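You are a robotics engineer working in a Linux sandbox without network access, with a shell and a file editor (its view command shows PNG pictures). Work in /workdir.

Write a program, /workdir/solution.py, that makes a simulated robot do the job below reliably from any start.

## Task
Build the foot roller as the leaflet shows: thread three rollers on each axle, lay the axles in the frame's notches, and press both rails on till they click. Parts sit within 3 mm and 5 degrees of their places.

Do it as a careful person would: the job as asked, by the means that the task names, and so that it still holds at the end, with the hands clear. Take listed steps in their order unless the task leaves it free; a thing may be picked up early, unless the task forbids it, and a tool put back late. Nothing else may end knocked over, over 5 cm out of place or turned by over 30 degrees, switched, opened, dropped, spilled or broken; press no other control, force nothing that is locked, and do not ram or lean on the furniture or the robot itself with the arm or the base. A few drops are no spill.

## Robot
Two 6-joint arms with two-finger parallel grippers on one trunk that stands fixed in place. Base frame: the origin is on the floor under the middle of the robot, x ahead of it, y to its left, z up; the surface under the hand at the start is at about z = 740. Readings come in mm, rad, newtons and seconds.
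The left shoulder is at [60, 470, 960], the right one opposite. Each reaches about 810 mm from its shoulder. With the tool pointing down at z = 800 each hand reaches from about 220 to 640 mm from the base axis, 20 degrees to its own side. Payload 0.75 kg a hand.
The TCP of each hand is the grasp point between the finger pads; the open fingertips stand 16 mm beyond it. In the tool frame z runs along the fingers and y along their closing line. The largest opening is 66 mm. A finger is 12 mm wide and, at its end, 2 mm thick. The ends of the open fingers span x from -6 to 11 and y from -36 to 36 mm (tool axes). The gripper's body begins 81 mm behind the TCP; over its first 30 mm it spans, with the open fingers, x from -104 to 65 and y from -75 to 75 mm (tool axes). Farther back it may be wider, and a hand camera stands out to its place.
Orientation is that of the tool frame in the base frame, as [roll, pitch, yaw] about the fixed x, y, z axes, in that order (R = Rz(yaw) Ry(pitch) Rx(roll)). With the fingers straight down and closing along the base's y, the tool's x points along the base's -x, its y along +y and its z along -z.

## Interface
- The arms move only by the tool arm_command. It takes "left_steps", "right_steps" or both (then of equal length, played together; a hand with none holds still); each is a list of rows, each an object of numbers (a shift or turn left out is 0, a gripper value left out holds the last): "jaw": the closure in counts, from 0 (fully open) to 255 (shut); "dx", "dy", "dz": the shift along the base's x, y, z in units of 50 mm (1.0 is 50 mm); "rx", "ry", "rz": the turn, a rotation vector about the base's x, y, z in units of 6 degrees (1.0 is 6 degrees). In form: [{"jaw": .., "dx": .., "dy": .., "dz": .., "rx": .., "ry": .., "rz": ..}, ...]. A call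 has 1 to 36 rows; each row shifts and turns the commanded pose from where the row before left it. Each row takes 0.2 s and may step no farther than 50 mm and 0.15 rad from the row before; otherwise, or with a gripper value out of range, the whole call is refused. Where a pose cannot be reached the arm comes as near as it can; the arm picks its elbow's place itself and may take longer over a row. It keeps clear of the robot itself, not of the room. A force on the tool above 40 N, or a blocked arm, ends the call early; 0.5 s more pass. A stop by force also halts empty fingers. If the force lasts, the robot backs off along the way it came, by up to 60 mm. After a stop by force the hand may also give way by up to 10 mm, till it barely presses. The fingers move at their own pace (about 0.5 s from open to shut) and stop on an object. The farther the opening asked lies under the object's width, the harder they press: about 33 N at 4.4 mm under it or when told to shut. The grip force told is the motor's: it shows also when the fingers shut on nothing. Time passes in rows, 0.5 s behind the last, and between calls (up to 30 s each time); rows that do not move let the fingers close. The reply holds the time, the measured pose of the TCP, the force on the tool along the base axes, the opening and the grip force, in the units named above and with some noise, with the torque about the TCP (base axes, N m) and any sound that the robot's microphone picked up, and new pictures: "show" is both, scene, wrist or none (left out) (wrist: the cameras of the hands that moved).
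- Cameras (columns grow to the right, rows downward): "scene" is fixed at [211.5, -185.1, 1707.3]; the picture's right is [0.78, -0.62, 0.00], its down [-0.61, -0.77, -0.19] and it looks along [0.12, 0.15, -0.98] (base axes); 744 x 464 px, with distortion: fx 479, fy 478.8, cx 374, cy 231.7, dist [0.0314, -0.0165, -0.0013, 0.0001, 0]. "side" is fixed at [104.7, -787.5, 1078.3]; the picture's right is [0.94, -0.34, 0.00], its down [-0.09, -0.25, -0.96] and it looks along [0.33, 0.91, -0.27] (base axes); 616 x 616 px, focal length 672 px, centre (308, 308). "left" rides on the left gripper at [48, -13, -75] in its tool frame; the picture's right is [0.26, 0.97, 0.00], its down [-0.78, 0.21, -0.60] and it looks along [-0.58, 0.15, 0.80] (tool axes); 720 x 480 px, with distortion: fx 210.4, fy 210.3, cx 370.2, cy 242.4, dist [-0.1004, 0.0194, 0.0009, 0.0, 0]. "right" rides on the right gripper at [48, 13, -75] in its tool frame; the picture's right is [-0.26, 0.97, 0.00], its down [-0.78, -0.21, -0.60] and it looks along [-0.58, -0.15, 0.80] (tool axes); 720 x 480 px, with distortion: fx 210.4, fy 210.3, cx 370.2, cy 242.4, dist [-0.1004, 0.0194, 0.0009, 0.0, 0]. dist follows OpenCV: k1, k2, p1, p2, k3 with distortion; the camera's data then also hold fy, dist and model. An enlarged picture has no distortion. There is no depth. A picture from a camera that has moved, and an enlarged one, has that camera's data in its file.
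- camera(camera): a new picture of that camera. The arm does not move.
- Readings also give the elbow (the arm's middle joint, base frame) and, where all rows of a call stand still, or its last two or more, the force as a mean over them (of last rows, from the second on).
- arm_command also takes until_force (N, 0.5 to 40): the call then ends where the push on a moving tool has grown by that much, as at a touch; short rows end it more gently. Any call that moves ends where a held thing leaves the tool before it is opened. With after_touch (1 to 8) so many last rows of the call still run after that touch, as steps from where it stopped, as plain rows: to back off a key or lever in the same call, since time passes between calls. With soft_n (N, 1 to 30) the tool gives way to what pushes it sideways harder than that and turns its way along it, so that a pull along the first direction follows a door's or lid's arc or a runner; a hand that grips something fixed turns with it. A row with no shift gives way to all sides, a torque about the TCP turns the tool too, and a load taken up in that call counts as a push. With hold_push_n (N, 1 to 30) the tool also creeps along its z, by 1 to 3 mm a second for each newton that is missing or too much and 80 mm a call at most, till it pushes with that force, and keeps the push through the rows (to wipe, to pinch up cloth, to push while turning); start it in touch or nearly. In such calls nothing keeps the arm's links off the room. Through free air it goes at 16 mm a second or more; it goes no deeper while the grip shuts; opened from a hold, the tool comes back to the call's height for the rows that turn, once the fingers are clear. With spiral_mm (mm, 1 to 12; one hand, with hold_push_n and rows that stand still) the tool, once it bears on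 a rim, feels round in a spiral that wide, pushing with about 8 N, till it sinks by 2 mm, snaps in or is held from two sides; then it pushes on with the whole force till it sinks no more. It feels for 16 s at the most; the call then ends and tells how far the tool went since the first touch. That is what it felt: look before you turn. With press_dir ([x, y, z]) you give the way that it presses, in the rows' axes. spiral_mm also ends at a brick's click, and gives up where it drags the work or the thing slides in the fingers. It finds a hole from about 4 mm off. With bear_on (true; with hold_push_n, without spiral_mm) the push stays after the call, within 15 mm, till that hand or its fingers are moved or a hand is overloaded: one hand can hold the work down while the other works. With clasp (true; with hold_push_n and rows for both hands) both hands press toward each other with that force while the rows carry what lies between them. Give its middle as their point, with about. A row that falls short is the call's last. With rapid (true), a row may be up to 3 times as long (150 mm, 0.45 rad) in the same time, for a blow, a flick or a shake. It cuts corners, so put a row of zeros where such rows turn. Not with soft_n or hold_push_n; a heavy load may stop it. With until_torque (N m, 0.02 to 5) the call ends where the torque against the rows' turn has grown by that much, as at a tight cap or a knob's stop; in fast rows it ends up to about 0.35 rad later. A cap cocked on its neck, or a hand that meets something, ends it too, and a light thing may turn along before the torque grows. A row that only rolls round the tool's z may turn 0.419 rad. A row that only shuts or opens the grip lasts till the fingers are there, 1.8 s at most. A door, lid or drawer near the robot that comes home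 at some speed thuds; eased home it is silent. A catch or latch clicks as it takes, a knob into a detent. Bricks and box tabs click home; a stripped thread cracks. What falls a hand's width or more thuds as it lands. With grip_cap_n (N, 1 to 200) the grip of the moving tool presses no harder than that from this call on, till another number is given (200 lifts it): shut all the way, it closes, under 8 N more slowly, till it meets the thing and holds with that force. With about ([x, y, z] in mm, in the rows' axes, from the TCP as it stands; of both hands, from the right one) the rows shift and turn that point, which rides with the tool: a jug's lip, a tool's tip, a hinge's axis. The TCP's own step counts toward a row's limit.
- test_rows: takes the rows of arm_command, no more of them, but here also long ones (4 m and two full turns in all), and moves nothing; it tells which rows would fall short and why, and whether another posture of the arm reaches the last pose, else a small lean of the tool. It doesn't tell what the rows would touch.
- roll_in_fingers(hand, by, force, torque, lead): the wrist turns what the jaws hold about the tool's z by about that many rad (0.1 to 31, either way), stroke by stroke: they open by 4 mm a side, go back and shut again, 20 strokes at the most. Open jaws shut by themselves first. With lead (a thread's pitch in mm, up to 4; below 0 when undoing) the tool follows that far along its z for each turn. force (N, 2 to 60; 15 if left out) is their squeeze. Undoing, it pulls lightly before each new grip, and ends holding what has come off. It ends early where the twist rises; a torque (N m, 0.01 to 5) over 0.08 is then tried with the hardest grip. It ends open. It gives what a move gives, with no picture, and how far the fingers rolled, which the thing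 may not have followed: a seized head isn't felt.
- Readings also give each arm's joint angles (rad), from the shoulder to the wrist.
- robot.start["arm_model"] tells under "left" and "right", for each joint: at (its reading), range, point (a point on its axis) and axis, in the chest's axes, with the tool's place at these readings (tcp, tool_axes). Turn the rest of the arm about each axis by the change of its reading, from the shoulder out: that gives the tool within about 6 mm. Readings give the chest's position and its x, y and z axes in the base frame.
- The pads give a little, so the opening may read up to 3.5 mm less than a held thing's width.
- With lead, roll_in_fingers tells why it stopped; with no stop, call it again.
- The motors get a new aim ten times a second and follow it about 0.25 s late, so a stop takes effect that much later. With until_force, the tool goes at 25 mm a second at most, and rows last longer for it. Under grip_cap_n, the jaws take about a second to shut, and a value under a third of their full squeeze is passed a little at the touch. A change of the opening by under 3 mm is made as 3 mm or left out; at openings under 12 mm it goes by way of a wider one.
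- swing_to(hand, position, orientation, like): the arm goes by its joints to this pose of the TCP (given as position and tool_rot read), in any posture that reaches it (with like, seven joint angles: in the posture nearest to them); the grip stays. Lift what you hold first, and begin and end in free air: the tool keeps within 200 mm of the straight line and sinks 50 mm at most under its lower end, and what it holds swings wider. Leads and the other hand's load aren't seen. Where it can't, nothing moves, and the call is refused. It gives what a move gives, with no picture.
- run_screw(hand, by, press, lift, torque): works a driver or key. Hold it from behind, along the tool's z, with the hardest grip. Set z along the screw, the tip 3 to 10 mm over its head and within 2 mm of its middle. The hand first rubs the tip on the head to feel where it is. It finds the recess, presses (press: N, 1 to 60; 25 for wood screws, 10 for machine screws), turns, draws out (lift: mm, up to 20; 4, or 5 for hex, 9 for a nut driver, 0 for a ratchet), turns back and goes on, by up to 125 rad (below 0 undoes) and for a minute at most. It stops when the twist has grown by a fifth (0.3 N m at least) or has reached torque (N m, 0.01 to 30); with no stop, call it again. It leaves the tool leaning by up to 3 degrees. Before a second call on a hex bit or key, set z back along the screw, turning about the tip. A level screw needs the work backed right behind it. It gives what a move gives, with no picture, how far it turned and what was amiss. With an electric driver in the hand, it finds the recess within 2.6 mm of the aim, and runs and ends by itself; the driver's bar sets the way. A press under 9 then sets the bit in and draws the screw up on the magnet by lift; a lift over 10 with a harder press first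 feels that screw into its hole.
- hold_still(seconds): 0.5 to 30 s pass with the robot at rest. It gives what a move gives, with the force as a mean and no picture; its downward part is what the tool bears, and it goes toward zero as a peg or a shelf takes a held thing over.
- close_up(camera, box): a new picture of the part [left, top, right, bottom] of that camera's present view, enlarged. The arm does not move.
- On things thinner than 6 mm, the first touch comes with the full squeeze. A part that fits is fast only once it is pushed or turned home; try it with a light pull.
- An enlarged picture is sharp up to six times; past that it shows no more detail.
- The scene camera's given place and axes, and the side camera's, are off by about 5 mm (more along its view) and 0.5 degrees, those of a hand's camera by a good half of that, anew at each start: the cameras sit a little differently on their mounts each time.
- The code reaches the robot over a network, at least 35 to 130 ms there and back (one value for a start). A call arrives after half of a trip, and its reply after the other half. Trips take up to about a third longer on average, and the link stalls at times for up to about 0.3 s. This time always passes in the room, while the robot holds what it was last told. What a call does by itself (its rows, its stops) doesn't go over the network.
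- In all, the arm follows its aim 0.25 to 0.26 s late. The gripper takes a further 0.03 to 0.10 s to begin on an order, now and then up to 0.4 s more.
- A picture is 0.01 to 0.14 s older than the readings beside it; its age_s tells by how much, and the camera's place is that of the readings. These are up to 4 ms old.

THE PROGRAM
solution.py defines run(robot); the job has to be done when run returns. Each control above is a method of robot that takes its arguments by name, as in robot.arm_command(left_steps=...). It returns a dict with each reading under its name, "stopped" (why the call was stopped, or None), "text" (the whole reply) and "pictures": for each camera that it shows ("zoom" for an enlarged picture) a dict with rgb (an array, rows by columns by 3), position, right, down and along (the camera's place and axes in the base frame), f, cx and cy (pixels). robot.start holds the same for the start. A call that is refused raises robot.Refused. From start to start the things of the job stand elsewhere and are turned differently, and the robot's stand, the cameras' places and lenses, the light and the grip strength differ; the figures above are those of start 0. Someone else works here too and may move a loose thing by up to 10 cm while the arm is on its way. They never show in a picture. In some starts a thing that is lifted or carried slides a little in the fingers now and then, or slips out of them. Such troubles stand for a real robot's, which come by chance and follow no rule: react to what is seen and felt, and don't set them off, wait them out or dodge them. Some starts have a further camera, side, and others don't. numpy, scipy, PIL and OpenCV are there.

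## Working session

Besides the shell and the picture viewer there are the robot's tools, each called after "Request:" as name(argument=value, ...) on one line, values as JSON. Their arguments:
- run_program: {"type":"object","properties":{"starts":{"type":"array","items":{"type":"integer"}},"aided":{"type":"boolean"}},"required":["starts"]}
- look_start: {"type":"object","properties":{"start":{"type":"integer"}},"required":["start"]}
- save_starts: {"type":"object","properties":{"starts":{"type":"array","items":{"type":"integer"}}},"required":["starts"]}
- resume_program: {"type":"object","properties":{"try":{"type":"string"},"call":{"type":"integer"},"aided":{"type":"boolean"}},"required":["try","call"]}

Start 0 reads:
time: 0.0
left_position: [317.9, 153.7, 1022.4]
left_tool_rot: [3.129, -0.01, 3.14]
left_ft_force: [-0.1, -0.6, 0.7]
left_moment: [0.01, 0.0, -0.03]
left_finger_gap: 66.1
left_gripper_force: 0.0
left_joint angles: [0.887, 0.18, 0.0, 1.466, 0.002, 1.511, 0.883]
left_elbow: [131.1, 383.0, 1245.0]
right_position: [315.7, -157.9, 1075.0]
right_tool_rot: [-3.13, -0.009, -3.138]
right_ft_force: [0.3, -0.9, 0.4]
right_moment: [0.03, -0.02, -0.02]
right_finger_gap: 66.1
right_gripper_force: 0.1
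right_joint angles: [0.885, 0.164, 0.0, 1.312, 0.0, 1.681, 0.88]
right_elbow: [128.0, -387.0, 1246.0]
chest position: [-0.1, -0.0, 960.2]
chest axes: [[1.0, 0.0, 0.0], [0.0, 1.0, 0.0], [0.0, 0.0, 1.0]]
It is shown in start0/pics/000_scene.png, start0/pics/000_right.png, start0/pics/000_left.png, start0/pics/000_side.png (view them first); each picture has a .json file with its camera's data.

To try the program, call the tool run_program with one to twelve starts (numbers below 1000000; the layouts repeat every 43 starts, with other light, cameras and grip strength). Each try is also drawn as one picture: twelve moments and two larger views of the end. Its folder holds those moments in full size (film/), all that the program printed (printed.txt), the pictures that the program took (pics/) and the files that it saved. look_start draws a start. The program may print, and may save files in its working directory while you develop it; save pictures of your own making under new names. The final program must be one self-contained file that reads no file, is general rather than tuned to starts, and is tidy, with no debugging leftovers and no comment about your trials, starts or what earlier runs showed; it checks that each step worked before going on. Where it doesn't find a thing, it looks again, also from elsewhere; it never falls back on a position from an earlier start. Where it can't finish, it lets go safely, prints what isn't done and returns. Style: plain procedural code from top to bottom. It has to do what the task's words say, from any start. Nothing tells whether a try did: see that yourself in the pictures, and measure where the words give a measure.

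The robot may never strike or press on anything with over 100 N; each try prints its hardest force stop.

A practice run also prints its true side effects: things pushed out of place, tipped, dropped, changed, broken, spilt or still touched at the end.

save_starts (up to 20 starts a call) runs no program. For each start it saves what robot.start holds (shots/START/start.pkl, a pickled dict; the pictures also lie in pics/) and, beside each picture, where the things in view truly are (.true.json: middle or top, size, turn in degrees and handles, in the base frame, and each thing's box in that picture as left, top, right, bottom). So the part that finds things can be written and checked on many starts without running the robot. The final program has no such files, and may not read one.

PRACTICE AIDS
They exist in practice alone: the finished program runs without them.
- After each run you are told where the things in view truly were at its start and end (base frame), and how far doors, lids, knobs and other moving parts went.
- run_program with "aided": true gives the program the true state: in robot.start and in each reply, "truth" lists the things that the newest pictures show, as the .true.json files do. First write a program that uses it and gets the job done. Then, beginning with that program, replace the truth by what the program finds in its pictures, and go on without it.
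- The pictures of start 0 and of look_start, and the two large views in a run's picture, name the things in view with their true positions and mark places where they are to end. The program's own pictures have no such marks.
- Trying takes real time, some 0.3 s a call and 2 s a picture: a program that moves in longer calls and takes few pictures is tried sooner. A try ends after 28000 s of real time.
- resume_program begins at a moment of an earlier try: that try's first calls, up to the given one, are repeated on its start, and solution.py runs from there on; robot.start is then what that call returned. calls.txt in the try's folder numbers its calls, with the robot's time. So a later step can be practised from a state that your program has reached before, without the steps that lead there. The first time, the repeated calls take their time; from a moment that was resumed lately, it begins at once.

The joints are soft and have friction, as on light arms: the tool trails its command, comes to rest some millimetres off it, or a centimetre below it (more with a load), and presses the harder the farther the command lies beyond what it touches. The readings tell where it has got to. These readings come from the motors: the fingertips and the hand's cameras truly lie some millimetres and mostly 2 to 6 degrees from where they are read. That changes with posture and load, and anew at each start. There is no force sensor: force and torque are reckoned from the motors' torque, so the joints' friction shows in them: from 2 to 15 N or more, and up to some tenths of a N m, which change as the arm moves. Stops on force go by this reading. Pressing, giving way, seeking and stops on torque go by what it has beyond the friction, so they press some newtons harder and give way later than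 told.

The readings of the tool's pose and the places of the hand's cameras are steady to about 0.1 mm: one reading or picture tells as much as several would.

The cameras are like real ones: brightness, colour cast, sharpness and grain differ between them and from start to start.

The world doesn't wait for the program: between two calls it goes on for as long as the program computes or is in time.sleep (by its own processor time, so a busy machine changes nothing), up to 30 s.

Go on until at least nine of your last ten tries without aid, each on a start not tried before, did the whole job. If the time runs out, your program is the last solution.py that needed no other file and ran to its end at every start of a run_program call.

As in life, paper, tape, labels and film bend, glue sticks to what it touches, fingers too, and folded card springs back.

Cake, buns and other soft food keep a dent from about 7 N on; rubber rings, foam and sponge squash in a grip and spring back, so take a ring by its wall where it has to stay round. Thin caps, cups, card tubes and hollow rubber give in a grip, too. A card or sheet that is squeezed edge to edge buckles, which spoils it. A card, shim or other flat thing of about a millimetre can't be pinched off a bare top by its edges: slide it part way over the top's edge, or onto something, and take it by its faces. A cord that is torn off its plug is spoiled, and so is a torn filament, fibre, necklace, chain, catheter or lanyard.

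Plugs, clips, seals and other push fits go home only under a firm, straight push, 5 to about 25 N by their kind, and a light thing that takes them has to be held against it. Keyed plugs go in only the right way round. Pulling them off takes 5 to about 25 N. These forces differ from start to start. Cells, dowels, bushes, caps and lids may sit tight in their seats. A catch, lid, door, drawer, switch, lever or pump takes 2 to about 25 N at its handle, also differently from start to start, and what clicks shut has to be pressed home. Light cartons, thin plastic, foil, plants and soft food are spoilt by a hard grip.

```bash
cd /workdir; ls -laR . | head -60; nproc; free -g; python3 -V
```

```text
.:
total 16
drwxr-xr-x  4 agent agent 4096 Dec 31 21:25 .
drwxr-xr-x 22 root  root  4096 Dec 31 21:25 ..
drwxr-xr-x  2 agent agent 4096 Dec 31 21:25 pics
drwxr-xr-x  3 agent agent 4096 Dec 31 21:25 start0

./pics:
total 8
drwxr-xr-x 2 agent agent 4096 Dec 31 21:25 .
drwxr-xr-x 4 agent agent 4096 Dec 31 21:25 ..

./start0:
total 12
drwxr-xr-x 3 agent agent 4096 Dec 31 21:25 .
drwxr-xr-x 4 agent agent 4096 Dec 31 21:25 ..
drwxr-xr-x 2 agent agent 4096 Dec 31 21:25 pics

./start0/pics:
total 2020
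drwxr-xr-x 2 agent agent   4096 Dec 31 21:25 .
drwxr-xr-x 3 agent agent   4096 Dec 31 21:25 ..
-rw-r--r-- 1 agent agent    271 Jan  1  1970 000_left.json
-rw-r--r-- 1 agent agent 475768 Jan  1  1970 000_left.png
-rw-r--r-- 1 agent agent    273 Jan  1  1970 000_right.json
-rw-r--r-- 1 agent agent 499859 Jan  1  1970 000_right.png
-rw-r--r-- 1 agent agent    274 Jan  1  1970 000_scene.json
-rw-r--r-- 1 agent agent 559970 Jan  1  1970 000_scene.png
-rw-r--r-- 1 agent agent    194 Jan  1  1970 000_side.json
-rw-r--r-- 1 agent agent 498632 Jan  1  1970 000_side.png
2
               total        used        free      shared  buff/cache   available
Mem:               3           0           3           0           0           3
Swap:              0           0           0
Python 3.13.15
```

View /workdir/start0/pics/000_scene.png

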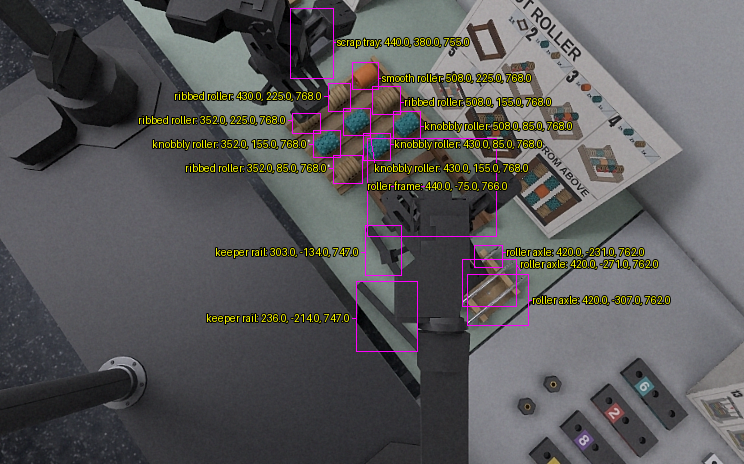

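View /workdir/start0/pics/000_side.png

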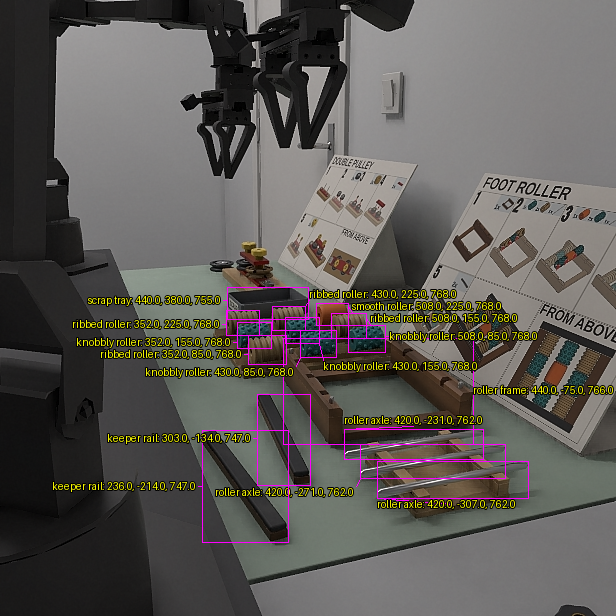

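View /workdir/start0/pics/000_left.png

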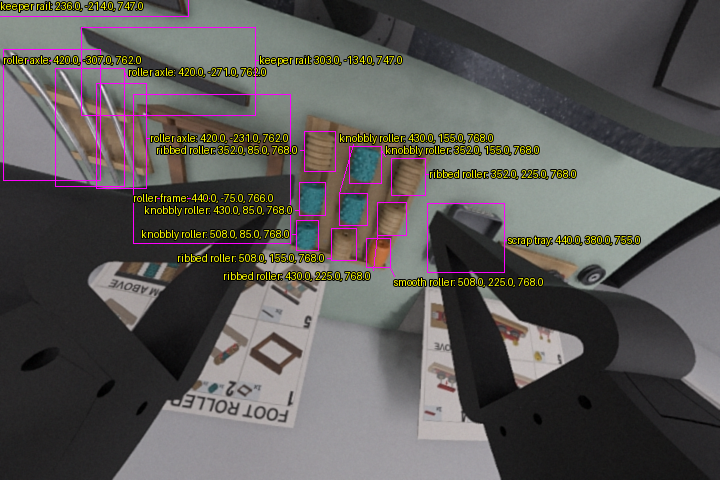

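View /workdir/start0/pics/000_right.png

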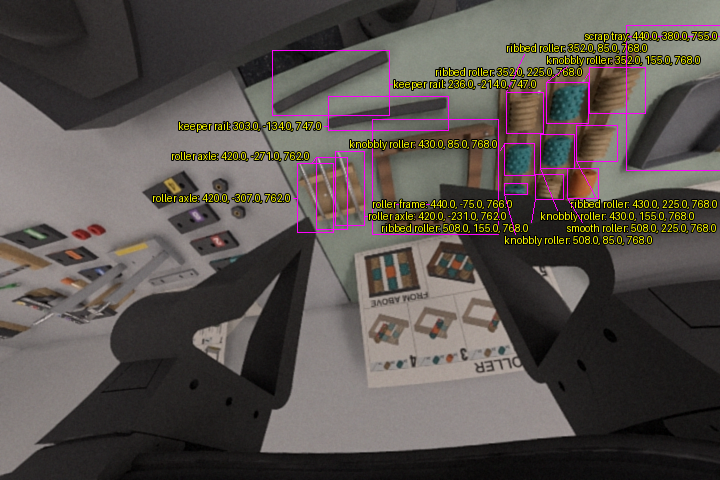

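Request:
save_starts(starts=[0,1,2,3,4,5,6,7,8,9,10,11,12,13,14,15,16,17,18,19])

```text
shots/0: start.pkl, pics/000_scene.true.json, pics/000_right.true.json, pics/000_left.true.json, pics/000_side.true.json
shots/1: start.pkl, pics/000_scene.true.json, pics/000_right.true.json, pics/000_left.true.json, pics/000_side.true.json
shots/2: start.pkl, pics/000_scene.true.json, pics/000_right.true.json, pics/000_left.true.json, pics/000_side.true.json
shots/3: start.pkl, pics/000_scene.true.json, pics/000_right.true.json, pics/000_left.true.json, pics/000_side.true.json
shots/4: start.pkl, pics/000_scene.true.json, pics/000_right.true.json, pics/000_left.true.json, pics/000_side.true.json
shots/5: start.pkl, pics/000_scene.true.json, pics/000_right.true.json, pics/000_left.true.json, pics/000_side.true.json
shots/6: start.pkl, pics/000_scene.true.json, pics/000_right.true.json, pics/000_left.true.json, pics/000_side.true.json
shots/7: start.pkl, pics/000_scene.true.json, pics/000_right.true.json, pics/000_left.true.json, pics/000_side.true.json
shots/8: start.pkl, pics/000_scene.true.json, pics/000_right.true.json, pics/000_left.true.json, pics/000_side.true.json
shots/9: start.pkl, pics/000_scene.true.json, pics/000_right.true.json, pics/000_left.true.json, pics/000_side.true.json
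shots/10: start.pkl, pics/000_scene.true.json, pics/000_right.true.json, pics/000_left.true.json, pics/000_side.true.json
shots/11: start.pkl, pics/000_scene.true.json, pics/000_right.true.json, pics/000_left.true.json, pics/000_side.true.json
shots/12: start.pkl, pics/000_scene.true.json, pics/000_right.true.json, pics/000_left.true.json, pics/000_side.true.json
shots/13: start.pkl, pics/000_scene.true.json, pics/000_right.true.json, pics/000_left.true.json, pics/000_side.true.json
shots/14: start.pkl, pics/000_scene.true.json, pics/000_right.true.json, pics/000_left.true.json, pics/000_side.true.json
shots/15: start.pkl, pics/000_scene.true.json, pics/000_right.true.json, pics/000_left.true.json, pics/000_side.true.json
shots/16: start.pkl, pics/000_scene.true.json, pics/000_right.true.json, pics/000_left.true.json, pics/000_side.true.json
shots/17: start.pkl, pics/000_scene.true.json, pics/000_right.true.json, pics/000_left.true.json, pics/000_side.true.json
shots/18: start.pkl, pics/000_scene.true.json, pics/000_right.true.json, pics/000_left.true.json, pics/000_side.true.json
shots/19: start.pkl, pics/000_scene.true.json, pics/000_right.true.json, pics/000_left.true.json, pics/000_side.true.json
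```

```bash
cd /workdir; cat start0/pics/*.json; ls -R shots | head -40
```

```text
{"position": [269.9, 139.9, 1097.5], "right": [-0.2541, 0.9671, 0.0145], "down": [0.7833, 0.1969, 0.5896], "along": [0.5673, 0.1612, -0.8075], "f": 210.4, "cx": 370.2, "cy": 242.4, "fy": 210.3, "dist": [-0.1004, 0.0194, 0.0009, 0.0, 0], "model": "radial", "age_s": 0.124}{"position": [268.2, -145.7, 1149.1], "right": [0.2519, 0.9677, -0.0134], "down": [0.7826, -0.1955, 0.5909], "along": [0.5692, -0.1595, -0.8066], "f": 210.4, "cx": 370.2, "cy": 242.4, "fy": 210.3, "dist": [-0.1004, 0.0194, 0.0009, 0.0, 0], "model": "radial", "age_s": 0.13}{"position": [211.5, -185.1, 1707.3], "right": [0.7838, -0.6211, 0.0], "down": [-0.6102, -0.77, -0.1866], "along": [0.1159, 0.1462, -0.9824], "f": 479.0, "cx": 374.0, "cy": 231.7, "fy": 478.8, "dist": [0.0314, -0.0165, -0.0013, 0.0001, 0], "model": "radial", "age_s": 0.116}{"position": [104.7, -787.5, 1078.3], "right": [0.9408, -0.3391, 0.0], "down": [-0.0901, -0.25, -0.964], "along": [0.3269, 0.9069, -0.2658], "f": 672.4, "cx": 308.0, "cy": 308.0, "age_s": 0.132}shots:
0
1
10
11
12
13
14
15
16
17
18
19
2
3
4
5
6
7
8
9

shots/0:
pics
start.pkl

shots/0/pics:
000_left.json
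000_left.png
000_left.true.json
000_right.json
000_right.png
000_right.true.json
000_scene.json
000_scene.png
000_scene.true.json
000_side.json
000_side.png
000_side.true.json
```

```bash
cd /workdir; cat shots/0/pics/000_scene.true.json; echo; python3 -c "
import pickle,numpy as np
s=pickle.load(open('shots/0/start.pkl','rb'))
def show(d,i=0):
    for k,v in d.items():
        if isinstance(v,dict): print(' '*i,k); show(v,i+2)
        elif isinstance(v,np.ndarray) and v.size>20: print(' '*i,k,v.shape,v.dtype)
        else: print(' '*i,k,repr(v))
show(s)
"; pip list 2>/dev/null
```

```text
{"time_s": 0.0, "things": [{"name": "roller frame", "centre": [440.0, -75.0, 766.0], "size": [200.0, 174.0, 52.0], "yaw": -93.0, "tilt": 0, "foot_top_z": [740.0, 792.0], "box": [367, 138, 496, 236]}, {"name": "roller axle", "centre": [420.0, -231.0, 762.0], "size": [8.0, 8.0, 160.0], "yaw": -90.0, "tilt": 90, "foot_top_z": [757.0, 767.0], "box": [474, 245, 502, 267]}, {"name": "ribbed roller", "centre": [352.0, 225.0, 768.0], "size": [40.0, 38.0, 46.0], "yaw": -90.0, "tilt": 90, "foot_top_z": [749.0, 787.0], "box": [292, 113, 320, 133]}, {"name": "knobbly roller", "centre": [352.0, 155.0, 768.0], "size": [40.0, 38.0, 46.0], "yaw": -90.0, "tilt": 90, "foot_top_z": [749.0, 787.0], "box": [313, 130, 340, 157]}, {"name": "ribbed roller", "centre": [430.0, 225.0, 768.0], "size": [40.0, 38.0, 46.0], "yaw": -90.0, "tilt": 90, "foot_top_z": [749.0, 787.0], "box": [328, 83, 350, 111]}, {"name": "roller axle", "centre": [420.0, -271.0, 762.0], "size": [8.0, 8.0, 160.0], "yaw": -90.0, "tilt": 90, "foot_top_z": [757.0, 767.0], "box": [462, 259, 516, 306]}, {"name": "knobbly roller", "centre": [430.0, 155.0, 768.0], "size": [40.0, 38.0, 46.0], "yaw": -90.0, "tilt": 90, "foot_top_z": [749.0, 787.0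], "box": [343, 108, 370, 135]}, {"name": "smooth roller", "centre": [508.0, 225.0, 768.0], "size": [40.0, 38.0, 46.0], "yaw": -90.0, "tilt": 90, "foot_top_z": [749.0, 787.0], "box": [352, 62, 378, 89]}, {"name": "knobbly roller", "centre": [430.0, 85.0, 768.0], "size": [40.0, 38.0, 46.0], "yaw": -90.0, "tilt": 90, "foot_top_z": [749.0, 787.0], "box": [363, 133, 390, 160]}, {"name": "roller axle", "centre": [420.0, -307.0, 762.0], "size": [8.0, 8.0, 160.0], "yaw": -90.0, "tilt": 90, "foot_top_z": [757.0, 767.0], "box": [467, 274, 528, 325]}, {"name": "ribbed roller", "centre": [508.0, 155.0, 768.0], "size": [40.0, 38.0, 46.0], "yaw": -90.0, "tilt": 90, "foot_top_z": [749.0, 787.0], "box": [372, 86, 400, 114]}, {"name": "knobbly roller", "centre": [508.0, 85.0, 768.0], "size": [40.0, 38.0, 46.0], "yaw": -90.0, "tilt": 90, "foot_top_z": [749.0, 787.0], "box": [393, 111, 420, 138]}, {"name": "ribbed roller", "centre": [352.0, 85.0, 768.0], "size": [40.0, 38.0, 46.0], "yaw": -90.0, "tilt": 90, "foot_top_z": [749.0, 787.0], "box": [333, 155, 362, 183]}, {"name": "keeper rail", "centre": [236.0, -214.0, 747.0], "size": [200.0, 16.0, 14.0], "yaw": -84.0, "tilt": 0, "foot_top_z": [740.0, 754.0], "box": [356, 281, 417, 351]}, {"name": "keeper rail", "centre": [303.0, -134.0, 747.0], "size": [200.0, 16.0, 14.0], "yaw": 85.0, "tilt": 0, "foot_top_z": [740.0, 754.0], "box": [365, 225, 401, 275]}, {"name": "scrap tray", "centre": [440.0, 380.0, 755.0], "size": [100.0, 130.0, 30.0], "yaw": -88.0, "tilt": 0, "foot_top_z": [740.0, 770.0], "box": [290, 8, 333, 78]}]}
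 stopped None
 text 'time: 0.0\nleft_position: [317.9, 153.7, 1022.4]\nleft_tool_rot: [3.129, -0.01, 3.14]\nleft_ft_force: [-0.1, -0.6, 0.7]\nleft_moment: [0.01, 0.0, -0.03]\nleft_finger_gap: 66.1\nleft_gripper_force: 0.0\nleft_joint angles: [0.887, 0.18, 0.0, 1.466, 0.002, 1.511, 0.883]\nleft_elbow: [131.1, 383.0, 1245.0]\nright_position: [315.7, -157.9, 1075.0]\nright_tool_rot: [-3.13, -0.009, -3.138]\nright_ft_force: [0.3, -0.9, 0.4]\nright_moment: [0.03, -0.02, -0.02]\nright_finger_gap: 66.1\nright_gripper_force: 0.1\nright_joint angles: [0.885, 0.164, 0.0, 1.312, 0.0, 1.681, 0.88]\nright_elbow: [128.0, -387.0, 1246.0]\nchest position: [-0.1, -0.0, 960.2]\nchest axes: [[1.0, 0.0, 0.0], [0.0, 1.0, 0.0], [0.0, 0.0, 1.0]]'
 time 0.0
 left_position [317.9, 153.7, 1022.4]
 left_tool_rot [3.129, -0.01, 3.14]
 left_ft_force [-0.1, -0.6, 0.7]
 left_moment [0.01, 0.0, -0.03]
 left_finger_gap 66.1
 left_gripper_force 0.0
 left_joint angles [0.887, 0.18, 0.0, 1.466, 0.002, 1.511, 0.883]
 left_elbow [131.1, 383.0, 1245.0]
 right_position [315.7, -157.9, 1075.0]
 right_tool_rot [-3.13, -0.009, -3.138]
 right_ft_force [0.3, -0.9, 0.4]
 right_moment [0.03, -0.02, -0.02]
 right_finger_gap 66.1
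 right_gripper_force 0.1
 right_joint angles [0.885, 0.164, 0.0, 1.312, 0.0, 1.681, 0.88]
 right_elbow [128.0, -387.0, 1246.0]
 chest position [-0.1, -0.0, 960.2]
 chest axes [[1.0, 0.0, 0.0], [0.0, 1.0, 0.0], [0.0, 0.0, 1.0]]
 pictures
   scene
     position array([ 211.5, -185.1, 1707.3])
     right array([ 0.7838, -0.6211,  0.    ])
     down array([-0.6102, -0.77  , -0.1866])
     along array([ 0.1159,  0.1462, -0.9824])
     f 479.0
     cx 374.0
     cy 231.7
     fy 478.8
     dist array([ 0.0314, -0.0165, -0.0013,  0.0001,  0.    ])
     model 'radial'
     age_s 0.116
     rgb (464, 744, 3) uint8
   right
     position array([ 268.2, -145.7, 1149.1])
     right array([ 0.2519,  0.9677, -0.0134])
     down array([ 0.7826, -0.1955,  0.5909])
     along array([ 0.5692, -0.1595, -0.8066])
     f 210.4
     cx 370.2
     cy 242.4
     fy 210.3
     dist array([-0.1004,  0.0194,  0.0009,  0.    ,  0.    ])
     model 'radial'
     age_s 0.13
     rgb (480, 720, 3) uint8
   left
     position array([ 269.9,  139.9, 1097.5])
     right array([-0.2541,  0.9671,  0.0145])
     down array([0.7833, 0.1969, 0.5896])
     along array([ 0.5673,  0.1612, -0.8075])
     f 210.4
     cx 370.2
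     cy 242.4
     fy 210.3
     dist array([-0.1004,  0.0194,  0.0009,  0.    ,  0.    ])
     model 'radial'
     age_s 0.124
     rgb (480, 720, 3) uint8
   side
     position array([ 104.7, -787.5, 1078.3])
     right array([ 0.9408, -0.3391,  0.    ])
     down array([-0.0901, -0.25  , -0.964 ])
     along array([ 0.3269,  0.9069, -0.2658])
     f 672.4
     cx 308.0
     cy 308.0
     age_s 0.132
     rgb (616, 616, 3) uint8
 arm_model
   left
     at [0.88645, 0.17925, 0.0, 1.46677, 0.0014, 1.51146, 0.88331]
     range [[-3.05433, 3.05433], [-1.81514, 1.22173], [0.0, 0.0], [0.03491, 3.10669], [-3.05433, 3.05433], [-1.8326, 2.19911], [-3.05433, 3.05433]]
     point [[60.0, 470.0, -48.0], [60.0, 470.0, 0.0], [60.0, 470.0, 0.0], [130.8, 383.2, 284.6], [256.9, 228.6, 269.5], [319.9, 151.4, 262.0], [318.8, 152.6, 157.3]]
     axis [[0.0, 0.0, -1.0], [0.7748, 0.6321, 0.0], [0.0, 0.0, 0.0], [0.7748, 0.6321, 0.0], [-0.6304, 0.7727, 0.0752], [0.7748, 0.6322, -0.0014], [0.0112, -0.0114, 0.9999]]
     slides [False, False, False, False, False, False, False]
     tcp [317.8, 153.6, 62.3]
     tool_axes [[-0.9999, 0.0023, 0.0104], [0.0024, 0.9999, 0.0114], [-0.0104, 0.0114, -0.9999]]
   right
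     at [0.88436, 0.16389, 0.0, 1.31249, -0.00035, 1.6804, 0.88]
     range [[-3.05433, 3.05433], [-1.81514, 1.22173], [0.0, 0.0], [0.03491, 3.10669], [-3.05433, 3.05433], [-1.8326, 2.19911], [-3.05433, 3.05433]]
     point [[60.0, -470.0, -48.1], [60.0, -470.0, 0.0], [60.0, -470.0, 0.0], [128.2, -386.7, 286.3], [254.4, -232.7, 305.1], [317.5, -155.7, 314.6], [316.5, -156.9, 209.8]]
     axis [[0.0, 0.0, 1.0], [-0.7735, 0.6338, 0.0], [0.0, 0.0, 0.0], [-0.7735, 0.6338, 0.0], [0.6309, 0.7701, 0.0944], [-0.7735, 0.6338, -0.0003], [-0.0093, -0.0119, -0.9999]]
     slides [False, False, False, False, False, False, False]
     tcp [315.7, -158.1, 114.9]
     tool_axes [[-1.0, -0.0035, 0.0086], [-0.0036, 0.9999, -0.0118], [-0.0085, -0.0119, -0.9999]]
```

View /workdir/shots/0/pics/000_scene.png

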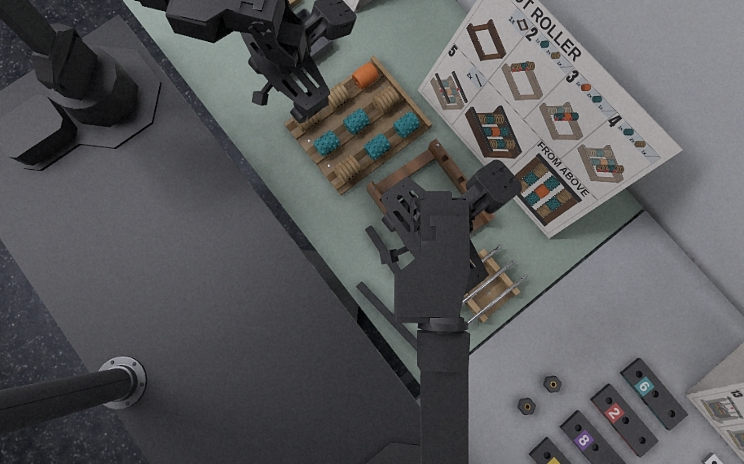

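```bash
cd /workdir; python3 -c "
import json,glob
for s in range(20):
    th={}
    for f in glob.glob(f'shots/{s}/pics/*.true.json'):
        for t in json.load(open(f))['things']:
            th[(t['name'],tuple(t['centre']))]=t
    print('---',s)
    for k in sorted(th):
        t=th[k]; print('  ',t['name'],t['centre'],t['size'],t['yaw'],t['tilt'])
" | head -150
python3 -c "
from PIL import Image
ims=[Image.open(f'/workdir/shots/{s}/pics/000_scene.png') for s in range(1,7)]
W,H=ims[0].size
m=Image.new('RGB',(W*2,H*3))
for i,im in enumerate(ims): m.paste(im,((i%2)*W,(i//2)*H))
m.save('/tmp/m.png')
"
```

```text
--- 0
   keeper rail [236.0, -214.0, 747.0] [200.0, 16.0, 14.0] -84.0 0
   keeper rail [303.0, -134.0, 747.0] [200.0, 16.0, 14.0] 85.0 0
   knobbly roller [352.0, 155.0, 768.0] [40.0, 38.0, 46.0] -90.0 90
   knobbly roller [430.0, 85.0, 768.0] [40.0, 38.0, 46.0] -90.0 90
   knobbly roller [430.0, 155.0, 768.0] [40.0, 38.0, 46.0] -90.0 90
   knobbly roller [508.0, 85.0, 768.0] [40.0, 38.0, 46.0] -90.0 90
   ribbed roller [352.0, 85.0, 768.0] [40.0, 38.0, 46.0] -90.0 90
   ribbed roller [352.0, 225.0, 768.0] [40.0, 38.0, 46.0] -90.0 90
   ribbed roller [430.0, 225.0, 768.0] [40.0, 38.0, 46.0] -90.0 90
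   ribbed roller [508.0, 155.0, 768.0] [40.0, 38.0, 46.0] -90.0 90
   roller axle [420.0, -307.0, 762.0] [8.0, 8.0, 160.0] -90.0 90
   roller axle [420.0, -271.0, 762.0] [8.0, 8.0, 160.0] -90.0 90
   roller axle [420.0, -231.0, 762.0] [8.0, 8.0, 160.0] -90.0 90
   roller frame [440.0, -75.0, 766.0] [200.0, 174.0, 52.0] -93.0 0
   scrap tray [440.0, 380.0, 755.0] [100.0, 130.0, 30.0] -88.0 0
   smooth roller [508.0, 225.0, 768.0] [40.0, 38.0, 46.0] -90.0 90
--- 1
   keeper rail [286.0, -113.0, 747.0] [200.0, 16.0, 14.0] -99.0 0
   keeper rail [349.0, -174.0, 747.0] [200.0, 16.0, 14.0] 85.0 0
   knobbly roller [352.0, 155.0, 768.0] [40.0, 38.0, 46.0] -90.0 90
   knobbly roller [430.0, 85.0, 768.0] [40.0, 38.0, 46.0] -90.0 90
   knobbly roller [430.0, 155.0, 768.0] [40.0, 38.0, 46.0] -90.0 90
   knobbly roller [508.0, 85.0, 768.0] [40.0, 38.0, 46.0] -90.0 90
   leaflet [689.0, -50.0, 873.0] [420.0, 193.0, 265.0] -89.0 0
   ribbed roller [352.0, 85.0, 768.0] [40.0, 38.0, 46.0] -90.0 90
   ribbed roller [352.0, 225.0, 768.0] [40.0, 38.0, 46.0] -90.0 90
   ribbed roller [430.0, 225.0, 768.0] [40.0, 38.0, 46.0] -90.0 90
   ribbed roller [508.0, 155.0, 768.0] [40.0, 38.0, 46.0] -90.0 90
   roller axle [420.0, -307.0, 762.0] [8.0, 8.0, 160.0] -90.0 90
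   roller axle [420.0, -271.0, 762.0] [8.0, 8.0, 160.0] -90.0 90
   roller axle [420.0, -231.0, 762.0] [8.0, 8.0, 160.0] -90.0 90
   roller frame [465.0, -80.0, 766.0] [200.0, 174.0, 52.0] -90.0 0
   smooth roller [508.0, 225.0, 768.0] [40.0, 38.0, 46.0] -90.0 90
--- 2
   keeper rail [288.0, 53.0, 747.0] [200.0, 16.0, 14.0] -87.0 0
   keeper rail [377.0, -54.0, 747.0] [200.0, 16.0, 14.0] -86.0 0
   knobbly roller [402.0, 205.0, 768.0] [40.0, 38.0, 46.0] -90.0 90
   knobbly roller [480.0, 135.0, 768.0] [40.0, 38.0, 46.0] -90.0 90
   knobbly roller [480.0, 205.0, 768.0] [40.0, 38.0, 46.0] -90.0 90
   knobbly roller [558.0, 135.0, 768.0] [40.0, 38.0, 46.0] -90.0 90
   ribbed roller [402.0, 135.0, 768.0] [40.0, 38.0, 46.0] -90.0 90
   ribbed roller [402.0, 275.0, 768.0] [40.0, 38.0, 46.0] -90.0 90
   ribbed roller [480.0, 275.0, 768.0] [40.0, 38.0, 46.0] -90.0 90
   ribbed roller [558.0, 205.0, 768.0] [40.0, 38.0, 46.0] -90.0 90
   roller axle [470.0, -257.0, 762.0] [8.0, 8.0, 160.0] -90.0 90
   roller axle [470.0, -220.0, 762.0] [8.0, 8.0, 160.0] -90.0 90
   roller axle [470.0, -181.0, 762.0] [8.0, 8.0, 160.0] -90.0 90
   roller frame [509.0, -47.0, 766.0] [200.0, 174.0, 52.0] -99.0 0
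   smooth roller [558.0, 275.0, 768.0] [40.0, 38.0, 46.0] -90.0 90
   star knob [385.0, -445.0, 750.0] [32.0, 28.0, 21.0] 90.0 0
--- 3
   keeper rail [231.0, -173.0, 747.0] [200.0, 16.0, 14.0] -108.0 0
   keeper rail [251.0, -390.0, 747.0] [200.0, 16.0, 14.0] 128.0 0
   knobbly roller [302.0, 105.0, 768.0] [40.0, 38.0, 46.0] -90.0 90
   knobbly roller [380.0, 35.0, 768.0] [40.0, 38.0, 46.0] -90.0 90
   knobbly roller [380.0, 105.0, 768.0] [40.0, 38.0, 46.0] -90.0 90
   knobbly roller [458.0, 35.0, 768.0] [40.0, 38.0, 46.0] -90.0 90
   leaflet [625.0, -129.0, 873.0] [420.0, 193.0, 265.0] -91.0 0
   ribbed roller [302.0, 35.0, 768.0] [40.0, 38.0, 46.0] -90.0 90
   ribbed roller [302.0, 175.0, 768.0] [40.0, 38.0, 46.0] -90.0 90
   ribbed roller [380.0, 175.0, 768.0] [40.0, 38.0, 46.0] -90.0 90
   ribbed roller [458.0, 105.0, 768.0] [40.0, 38.0, 46.0] -90.0 90
   roller axle [370.0, -357.0, 762.0] [8.0, 8.0, 160.0] -90.0 90
   roller axle [370.0, -320.0, 762.0] [8.0, 8.0, 160.0] -90.0 90
   roller axle [370.0, -281.0, 762.0] [8.0, 8.0, 160.0] -90.0 90
   roller frame [399.0, -149.0, 766.0] [200.0, 174.0, 52.0] -90.0 0
   smooth roller [458.0, 175.0, 768.0] [40.0, 38.0, 46.0] -90.0 90
--- 4
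   keeper rail [302.0, 136.0, 747.0] [200.0, 16.0, 14.0] -97.0 0
   keeper rail [367.0, 14.0, 747.0] [200.0, 16.0, 14.0] -78.0 0
   knobbly roller [402.0, 255.0, 768.0] [40.0, 38.0, 46.0] -90.0 90
   knobbly roller [480.0, 185.0, 768.0] [40.0, 38.0, 46.0] -90.0 90
   knobbly roller [480.0, 255.0, 768.0] [40.0, 38.0, 46.0] -90.0 90
   knobbly roller [558.0, 185.0, 768.0] [40.0, 38.0, 46.0] -90.0 90
   ribbed roller [402.0, 185.0, 768.0] [40.0, 38.0, 46.0] -90.0 90
   ribbed roller [402.0, 325.0, 768.0] [40.0, 38.0, 46.0] -90.0 90
   ribbed roller [480.0, 325.0, 768.0] [40.0, 38.0, 46.0] -90.0 90
   ribbed roller [558.0, 255.0, 768.0] [40.0, 38.0, 46.0] -90.0 90
   roller axle [470.0, -207.0, 762.0] [8.0, 8.0, 160.0] -90.0 90
   roller axle [470.0, -171.0, 762.0] [8.0, 8.0, 160.0] -90.0 90
   roller axle [470.0, -131.0, 762.0] [8.0, 8.0, 160.0] -90.0 90
   roller frame [501.0, 26.0, 766.0] [200.0, 174.0, 52.0] -92.0 0
   scrap tray [490.0, 480.0, 755.0] [100.0, 130.0, 30.0] -88.0 0
   smooth roller [558.0, 325.0, 768.0] [40.0, 38.0, 46.0] -90.0 90
--- 5
   keeper rail [335.0, -26.0, 747.0] [200.0, 16.0, 14.0] 95.0 0
   keeper rail [384.0, 47.0, 747.0] [200.0, 16.0, 14.0] 87.0 0
   knobbly roller [402.0, 255.0, 768.0] [40.0, 38.0, 46.0] -90.0 90
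   knobbly roller [480.0, 185.0, 768.0] [40.0, 38.0, 46.0] -90.0 90
   knobbly roller [480.0, 255.0, 768.0] [40.0, 38.0, 46.0] -90.0 90
   knobbly roller [558.0, 185.0, 768.0] [40.0, 38.0, 46.0] -90.0 90
   ribbed roller [402.0, 185.0, 768.0] [40.0, 38.0, 46.0] -90.0 90
   ribbed roller [402.0, 325.0, 768.0] [40.0, 38.0, 46.0] -90.0 90
   ribbed roller [480.0, 325.0, 768.0] [40.0, 38.0, 46.0] -90.0 90
   ribbed roller [558.0, 255.0, 768.0] [40.0, 38.0, 46.0] -90.0 90
   roller axle [470.0, -207.0, 762.0] [8.0, 8.0, 160.0] -90.0 90
   roller axle [470.0, -170.0, 762.0] [8.0, 8.0, 160.0] -90.0 90
   roller axle [470.0, -131.0, 762.0] [8.0, 8.0, 160.0] -90.0 90
   roller frame [503.0, 19.0, 766.0] [200.0, 174.0, 52.0] -89.0 0
   scrap tray [490.0, 480.0, 755.0] [100.0, 130.0, 30.0] -88.0 0
   smooth roller [558.0, 325.0, 768.0] [40.0, 38.0, 46.0] -90.0 90
--- 6
   keeper rail [292.0, 15.0, 747.0] [200.0, 16.0, 14.0] 94.0 0
   keeper rail [380.0, -81.0, 747.0] [200.0, 16.0, 14.0] -78.0 0
   knobbly roller [402.0, 205.0, 768.0] [40.0, 38.0, 46.0] -90.0 90
   knobbly roller [480.0, 135.0, 768.0] [40.0, 38.0, 46.0] -90.0 90
   knobbly roller [480.0, 205.0, 768.0] [40.0, 38.0, 46.0] -90.0 90
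   knobbly roller [558.0, 135.0, 768.0] [40.0, 38.0, 46.0] -90.0 90
   ribbed roller [402.0, 135.0, 768.0] [40.0, 38.0, 46.0] -90.0 90
   ribbed roller [402.0, 275.0, 768.0] [40.0, 38.0, 46.0] -90.0 90
   ribbed roller [480.0, 275.0, 768.0] [40.0, 38.0, 46.0] -90.0 90
   ribbed roller [558.0, 205.0, 768.0] [40.0, 38.0, 46.0] -90.0 90
   roller axle [470.0, -257.0, 762.0] [8.0, 8.0, 160.0] -90.0 90
   roller axle [470.0, -220.0, 762.0] [8.0, 8.0, 160.0] -90.0 90
   roller axle [470.0, -181.0, 762.0] [8.0, 8.0, 160.0] -90.0 90
   roller frame [522.0, -44.0, 766.0] [200.0, 174.0, 52.0] -91.0 0
   scrap tray [490.0, 430.0, 755.0] [100.0, 130.0, 30.0] -88.0 0
   smooth roller [558.0, 275.0, 768.0] [40.0, 38.0, 46.0] -90.0 90
--- 7
   keeper rail [316.0, 302.0, 747.0] [200.0, 16.0, 14.0] 77.0 0
   keeper rail [363.0, -100.0, 747.0] [200.0, 16.0, 14.0] 85.0 0
   knobbly roller [402.0, 205.0, 768.0] [40.0, 38.0, 46.0] -90.0 90
   knobbly roller [480.0, 135.0, 768.0] [40.0, 38.0, 46.0] -90.0 90
   knobbly roller [480.0, 205.0, 768.0] [40.0, 38.0, 46.0] -90.0 90
   knobbly roller [558.0, 135.0, 768.0] [40.0, 38.0, 46.0] -90.0 90
   ribbed roller [402.0, 135.0, 768.0] [40.0, 38.0, 46.0] -90.0 90
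   ribbed roller [402.0, 275.0, 768.0] [40.0, 38.0, 46.0] -90.0 90
   ribbed roller [480.0, 275.0, 768.0] [40.0, 38.0, 46.0] -90.0 90
   ribbed roller [558.0, 205.0, 768.0] [40.0, 38.0, 46.0] -90.0 90
   roller axle [470.0, -257.0, 762.0] [8.0, 8.0, 160.0] -90.0 90
   roller axle [470.0, -220.0, 762.0] [8.0, 8.0, 160.0] -90.0 90
   roller axle [470.0, -181.0, 762.0] [8.0, 8.0, 160.0] -90.0 90
   roller frame [500.0, -43.0, 766.0] [200.0, 174.0, 52.0] -90.0 0
   smooth roller [558.0, 275.0, 768.0] [40.0, 38.0, 46.0] -90.0 90
--- 8
   keeper rail [326.0, 11.0, 747.0] [200.0, 16.0, 14.0] -87.0 0
   keeper rail [386.0, -41.0, 747.0] [200.0, 16.0, 14.0] -90.0 0
   knobbly roller [402.0, 205.0, 768.0] [40.0, 38.0, 46.0] -90.0 90
   knobbly roller [480.0, 135.0, 768.0] [40.0, 38.0, 46.0] -90.0 90
   knobbly roller [480.0, 205.0, 768.0] [40.0, 38.0, 46.0] -90.0 90
   knobbly roller [558.0, 135.0, 768.0] [40.0, 38.0, 46.0] -90.0 90
   ribbed roller [402.0, 135.0, 768.0] [40.0, 38.0, 46.0] -90.0 90
   ribbed roller [402.0, 275.0, 768.0] [40.0, 38.0, 46.0] -90.0 90
   ribbed roller [480.0, 275.0, 768.0] [40.0, 38.0, 46.0] -90.0 90
   ribbed roller [558.0, 205.0, 768.0] [40.0, 38.0, 46.0] -90.0 90
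   roller axle [470.0, -257.0, 762.0] [8.0, 8.0, 160.0] -90.0 90
   roller axle [470.0, -220.0, 762.0] [8.0, 8.0, 160.0] -90.0 90
   roller axle [470.0, -181.0, 762.0] [8.0, 8.0, 160.0] -90.0 90
   roller frame [516.0, -48.0, 766.0] [200.0, 174.0, 52.0] -92.0 0Exception ignored on flushing sys.stdout:
BrokenPipeError: [Errno 32] Broken pipe
```

View /tmp/m.png

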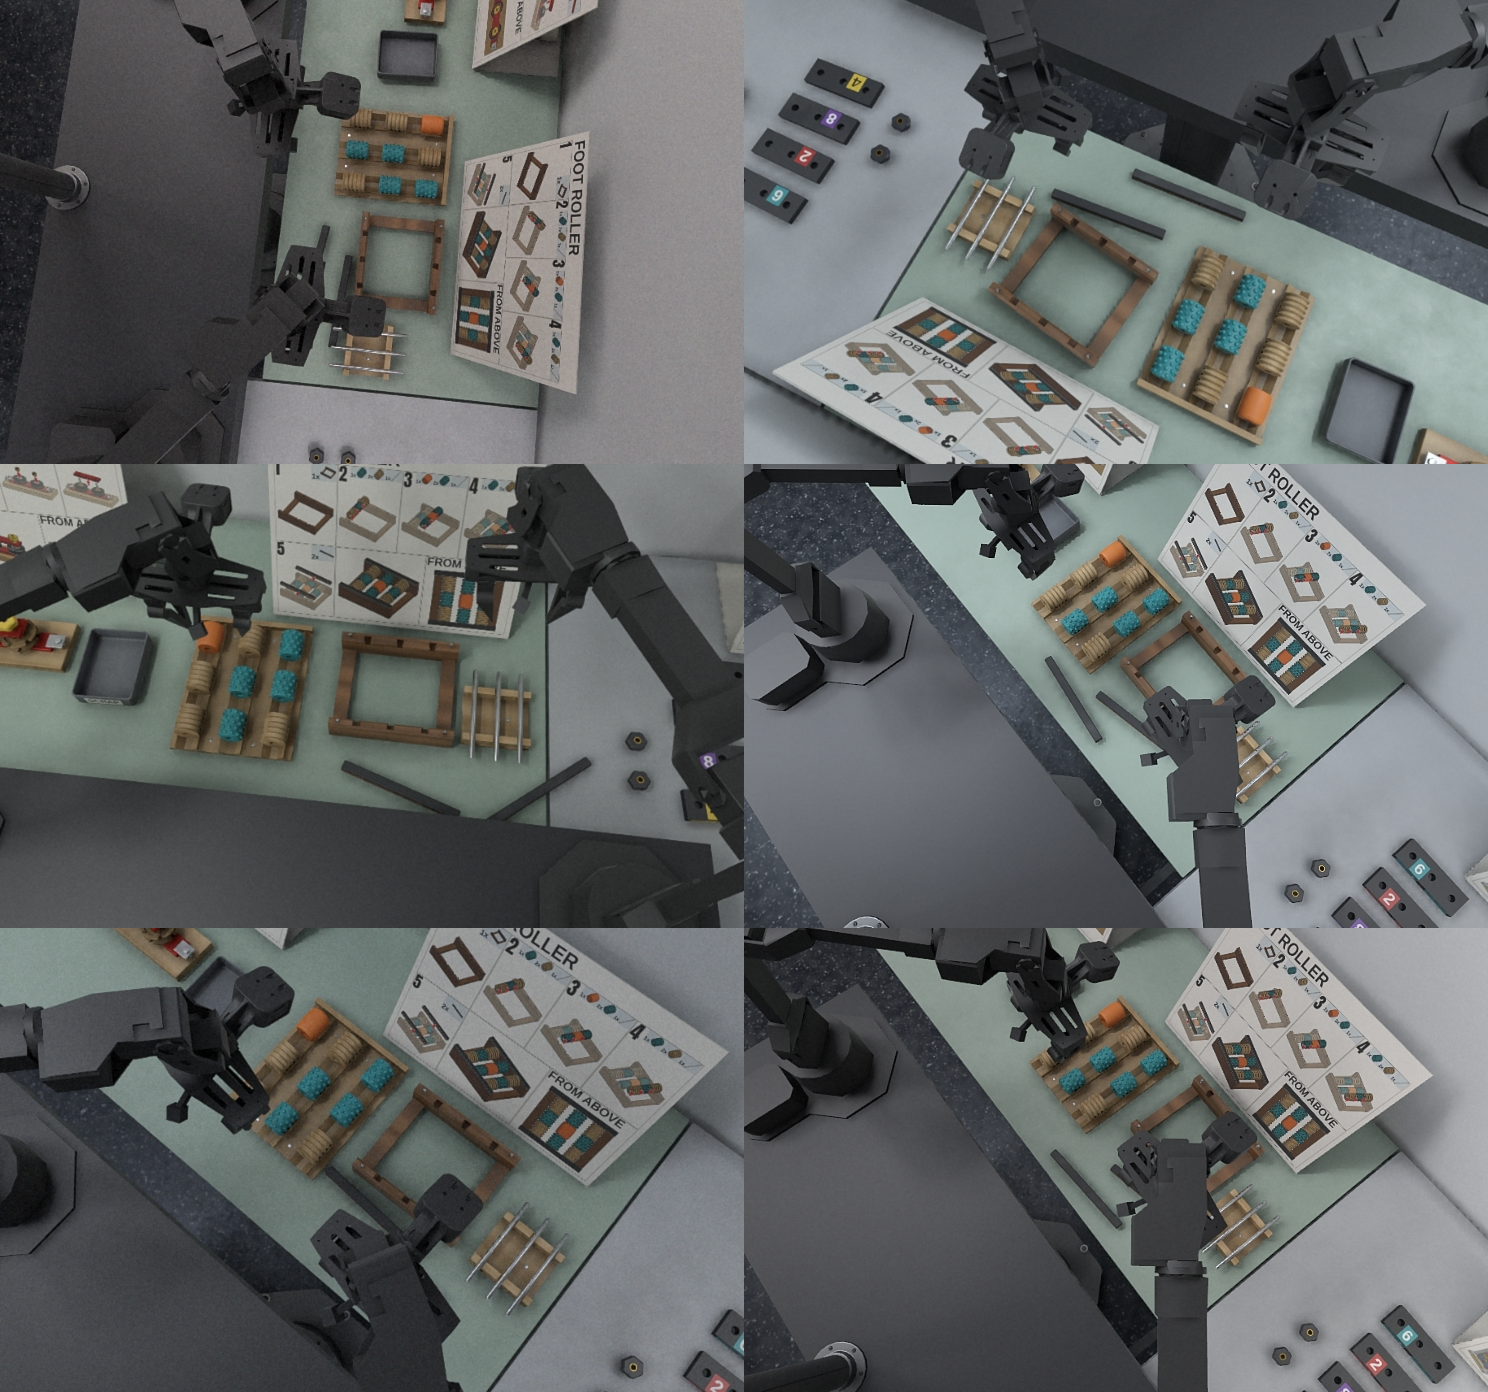

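Request:
save_starts(starts=[20,21,22,23,24,25,26,27,28,29,30,31,32,33,34,35,36,37,38,39])

```text
shots/20: start.pkl, pics/000_scene.true.json, pics/000_right.true.json, pics/000_left.true.json, pics/000_side.true.json
shots/21: start.pkl, pics/000_scene.true.json, pics/000_right.true.json, pics/000_left.true.json, pics/000_side.true.json
shots/22: start.pkl, pics/000_scene.true.json, pics/000_right.true.json, pics/000_left.true.json, pics/000_side.true.json
shots/23: start.pkl, pics/000_scene.true.json, pics/000_right.true.json, pics/000_left.true.json, pics/000_side.true.json
shots/24: start.pkl, pics/000_scene.true.json, pics/000_right.true.json, pics/000_left.true.json, pics/000_side.true.json
shots/25: start.pkl, pics/000_scene.true.json, pics/000_right.true.json, pics/000_left.true.json, pics/000_side.true.json
shots/26: start.pkl, pics/000_scene.true.json, pics/000_right.true.json, pics/000_left.true.json, pics/000_side.true.json
shots/27: start.pkl, pics/000_scene.true.json, pics/000_right.true.json, pics/000_left.true.json, pics/000_side.true.json
shots/28: start.pkl, pics/000_scene.true.json, pics/000_right.true.json, pics/000_left.true.json, pics/000_side.true.json
shots/29: start.pkl, pics/000_scene.true.json, pics/000_right.true.json, pics/000_left.true.json, pics/000_side.true.json
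shots/30: start.pkl, pics/000_scene.true.json, pics/000_right.true.json, pics/000_left.true.json, pics/000_side.true.json
shots/31: start.pkl, pics/000_scene.true.json, pics/000_right.true.json, pics/000_left.true.json, pics/000_side.true.json
shots/32: start.pkl, pics/000_scene.true.json, pics/000_right.true.json, pics/000_left.true.json, pics/000_side.true.json
shots/33: start.pkl, pics/000_scene.true.json, pics/000_right.true.json, pics/000_left.true.json, pics/000_side.true.json
shots/34: start.pkl, pics/000_scene.true.json, pics/000_right.true.json, pics/000_left.true.json, pics/000_side.true.json
shots/35: start.pkl, pics/000_scene.true.json, pics/000_right.true.json, pics/000_left.true.json, pics/000_side.true.json
shots/36: start.pkl, pics/000_scene.true.json, pics/000_right.true.json, pics/000_left.true.json, pics/000_side.true.json
shots/37: start.pkl, pics/000_scene.true.json, pics/000_right.true.json, pics/000_left.true.json, pics/000_side.true.json
shots/38: start.pkl, pics/000_scene.true.json, pics/000_right.true.json, pics/000_left.true.json, pics/000_side.true.json
shots/39: start.pkl, pics/000_scene.true.json, pics/000_right.true.json, pics/000_left.true.json, pics/000_side.true.json
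```

Request:
save_starts(starts=[40,41,42,43,44,45])

```text
shots/40: start.pkl, pics/000_scene.true.json, pics/000_right.true.json, pics/000_left.true.json, pics/000_side.true.json
shots/41: start.pkl, pics/000_scene.true.json, pics/000_right.true.json, pics/000_left.true.json, pics/000_side.true.json
shots/42: start.pkl, pics/000_scene.true.json, pics/000_right.true.json, pics/000_left.true.json, pics/000_side.true.json
shots/43: start.pkl, pics/000_scene.true.json, pics/000_right.true.json, pics/000_left.true.json, pics/000_side.true.json
shots/44: start.pkl, pics/000_scene.true.json, pics/000_right.true.json, pics/000_left.true.json, pics/000_side.true.json
shots/45: start.pkl, pics/000_scene.true.json, pics/000_right.true.json, pics/000_left.true.json, pics/000_side.true.json
```

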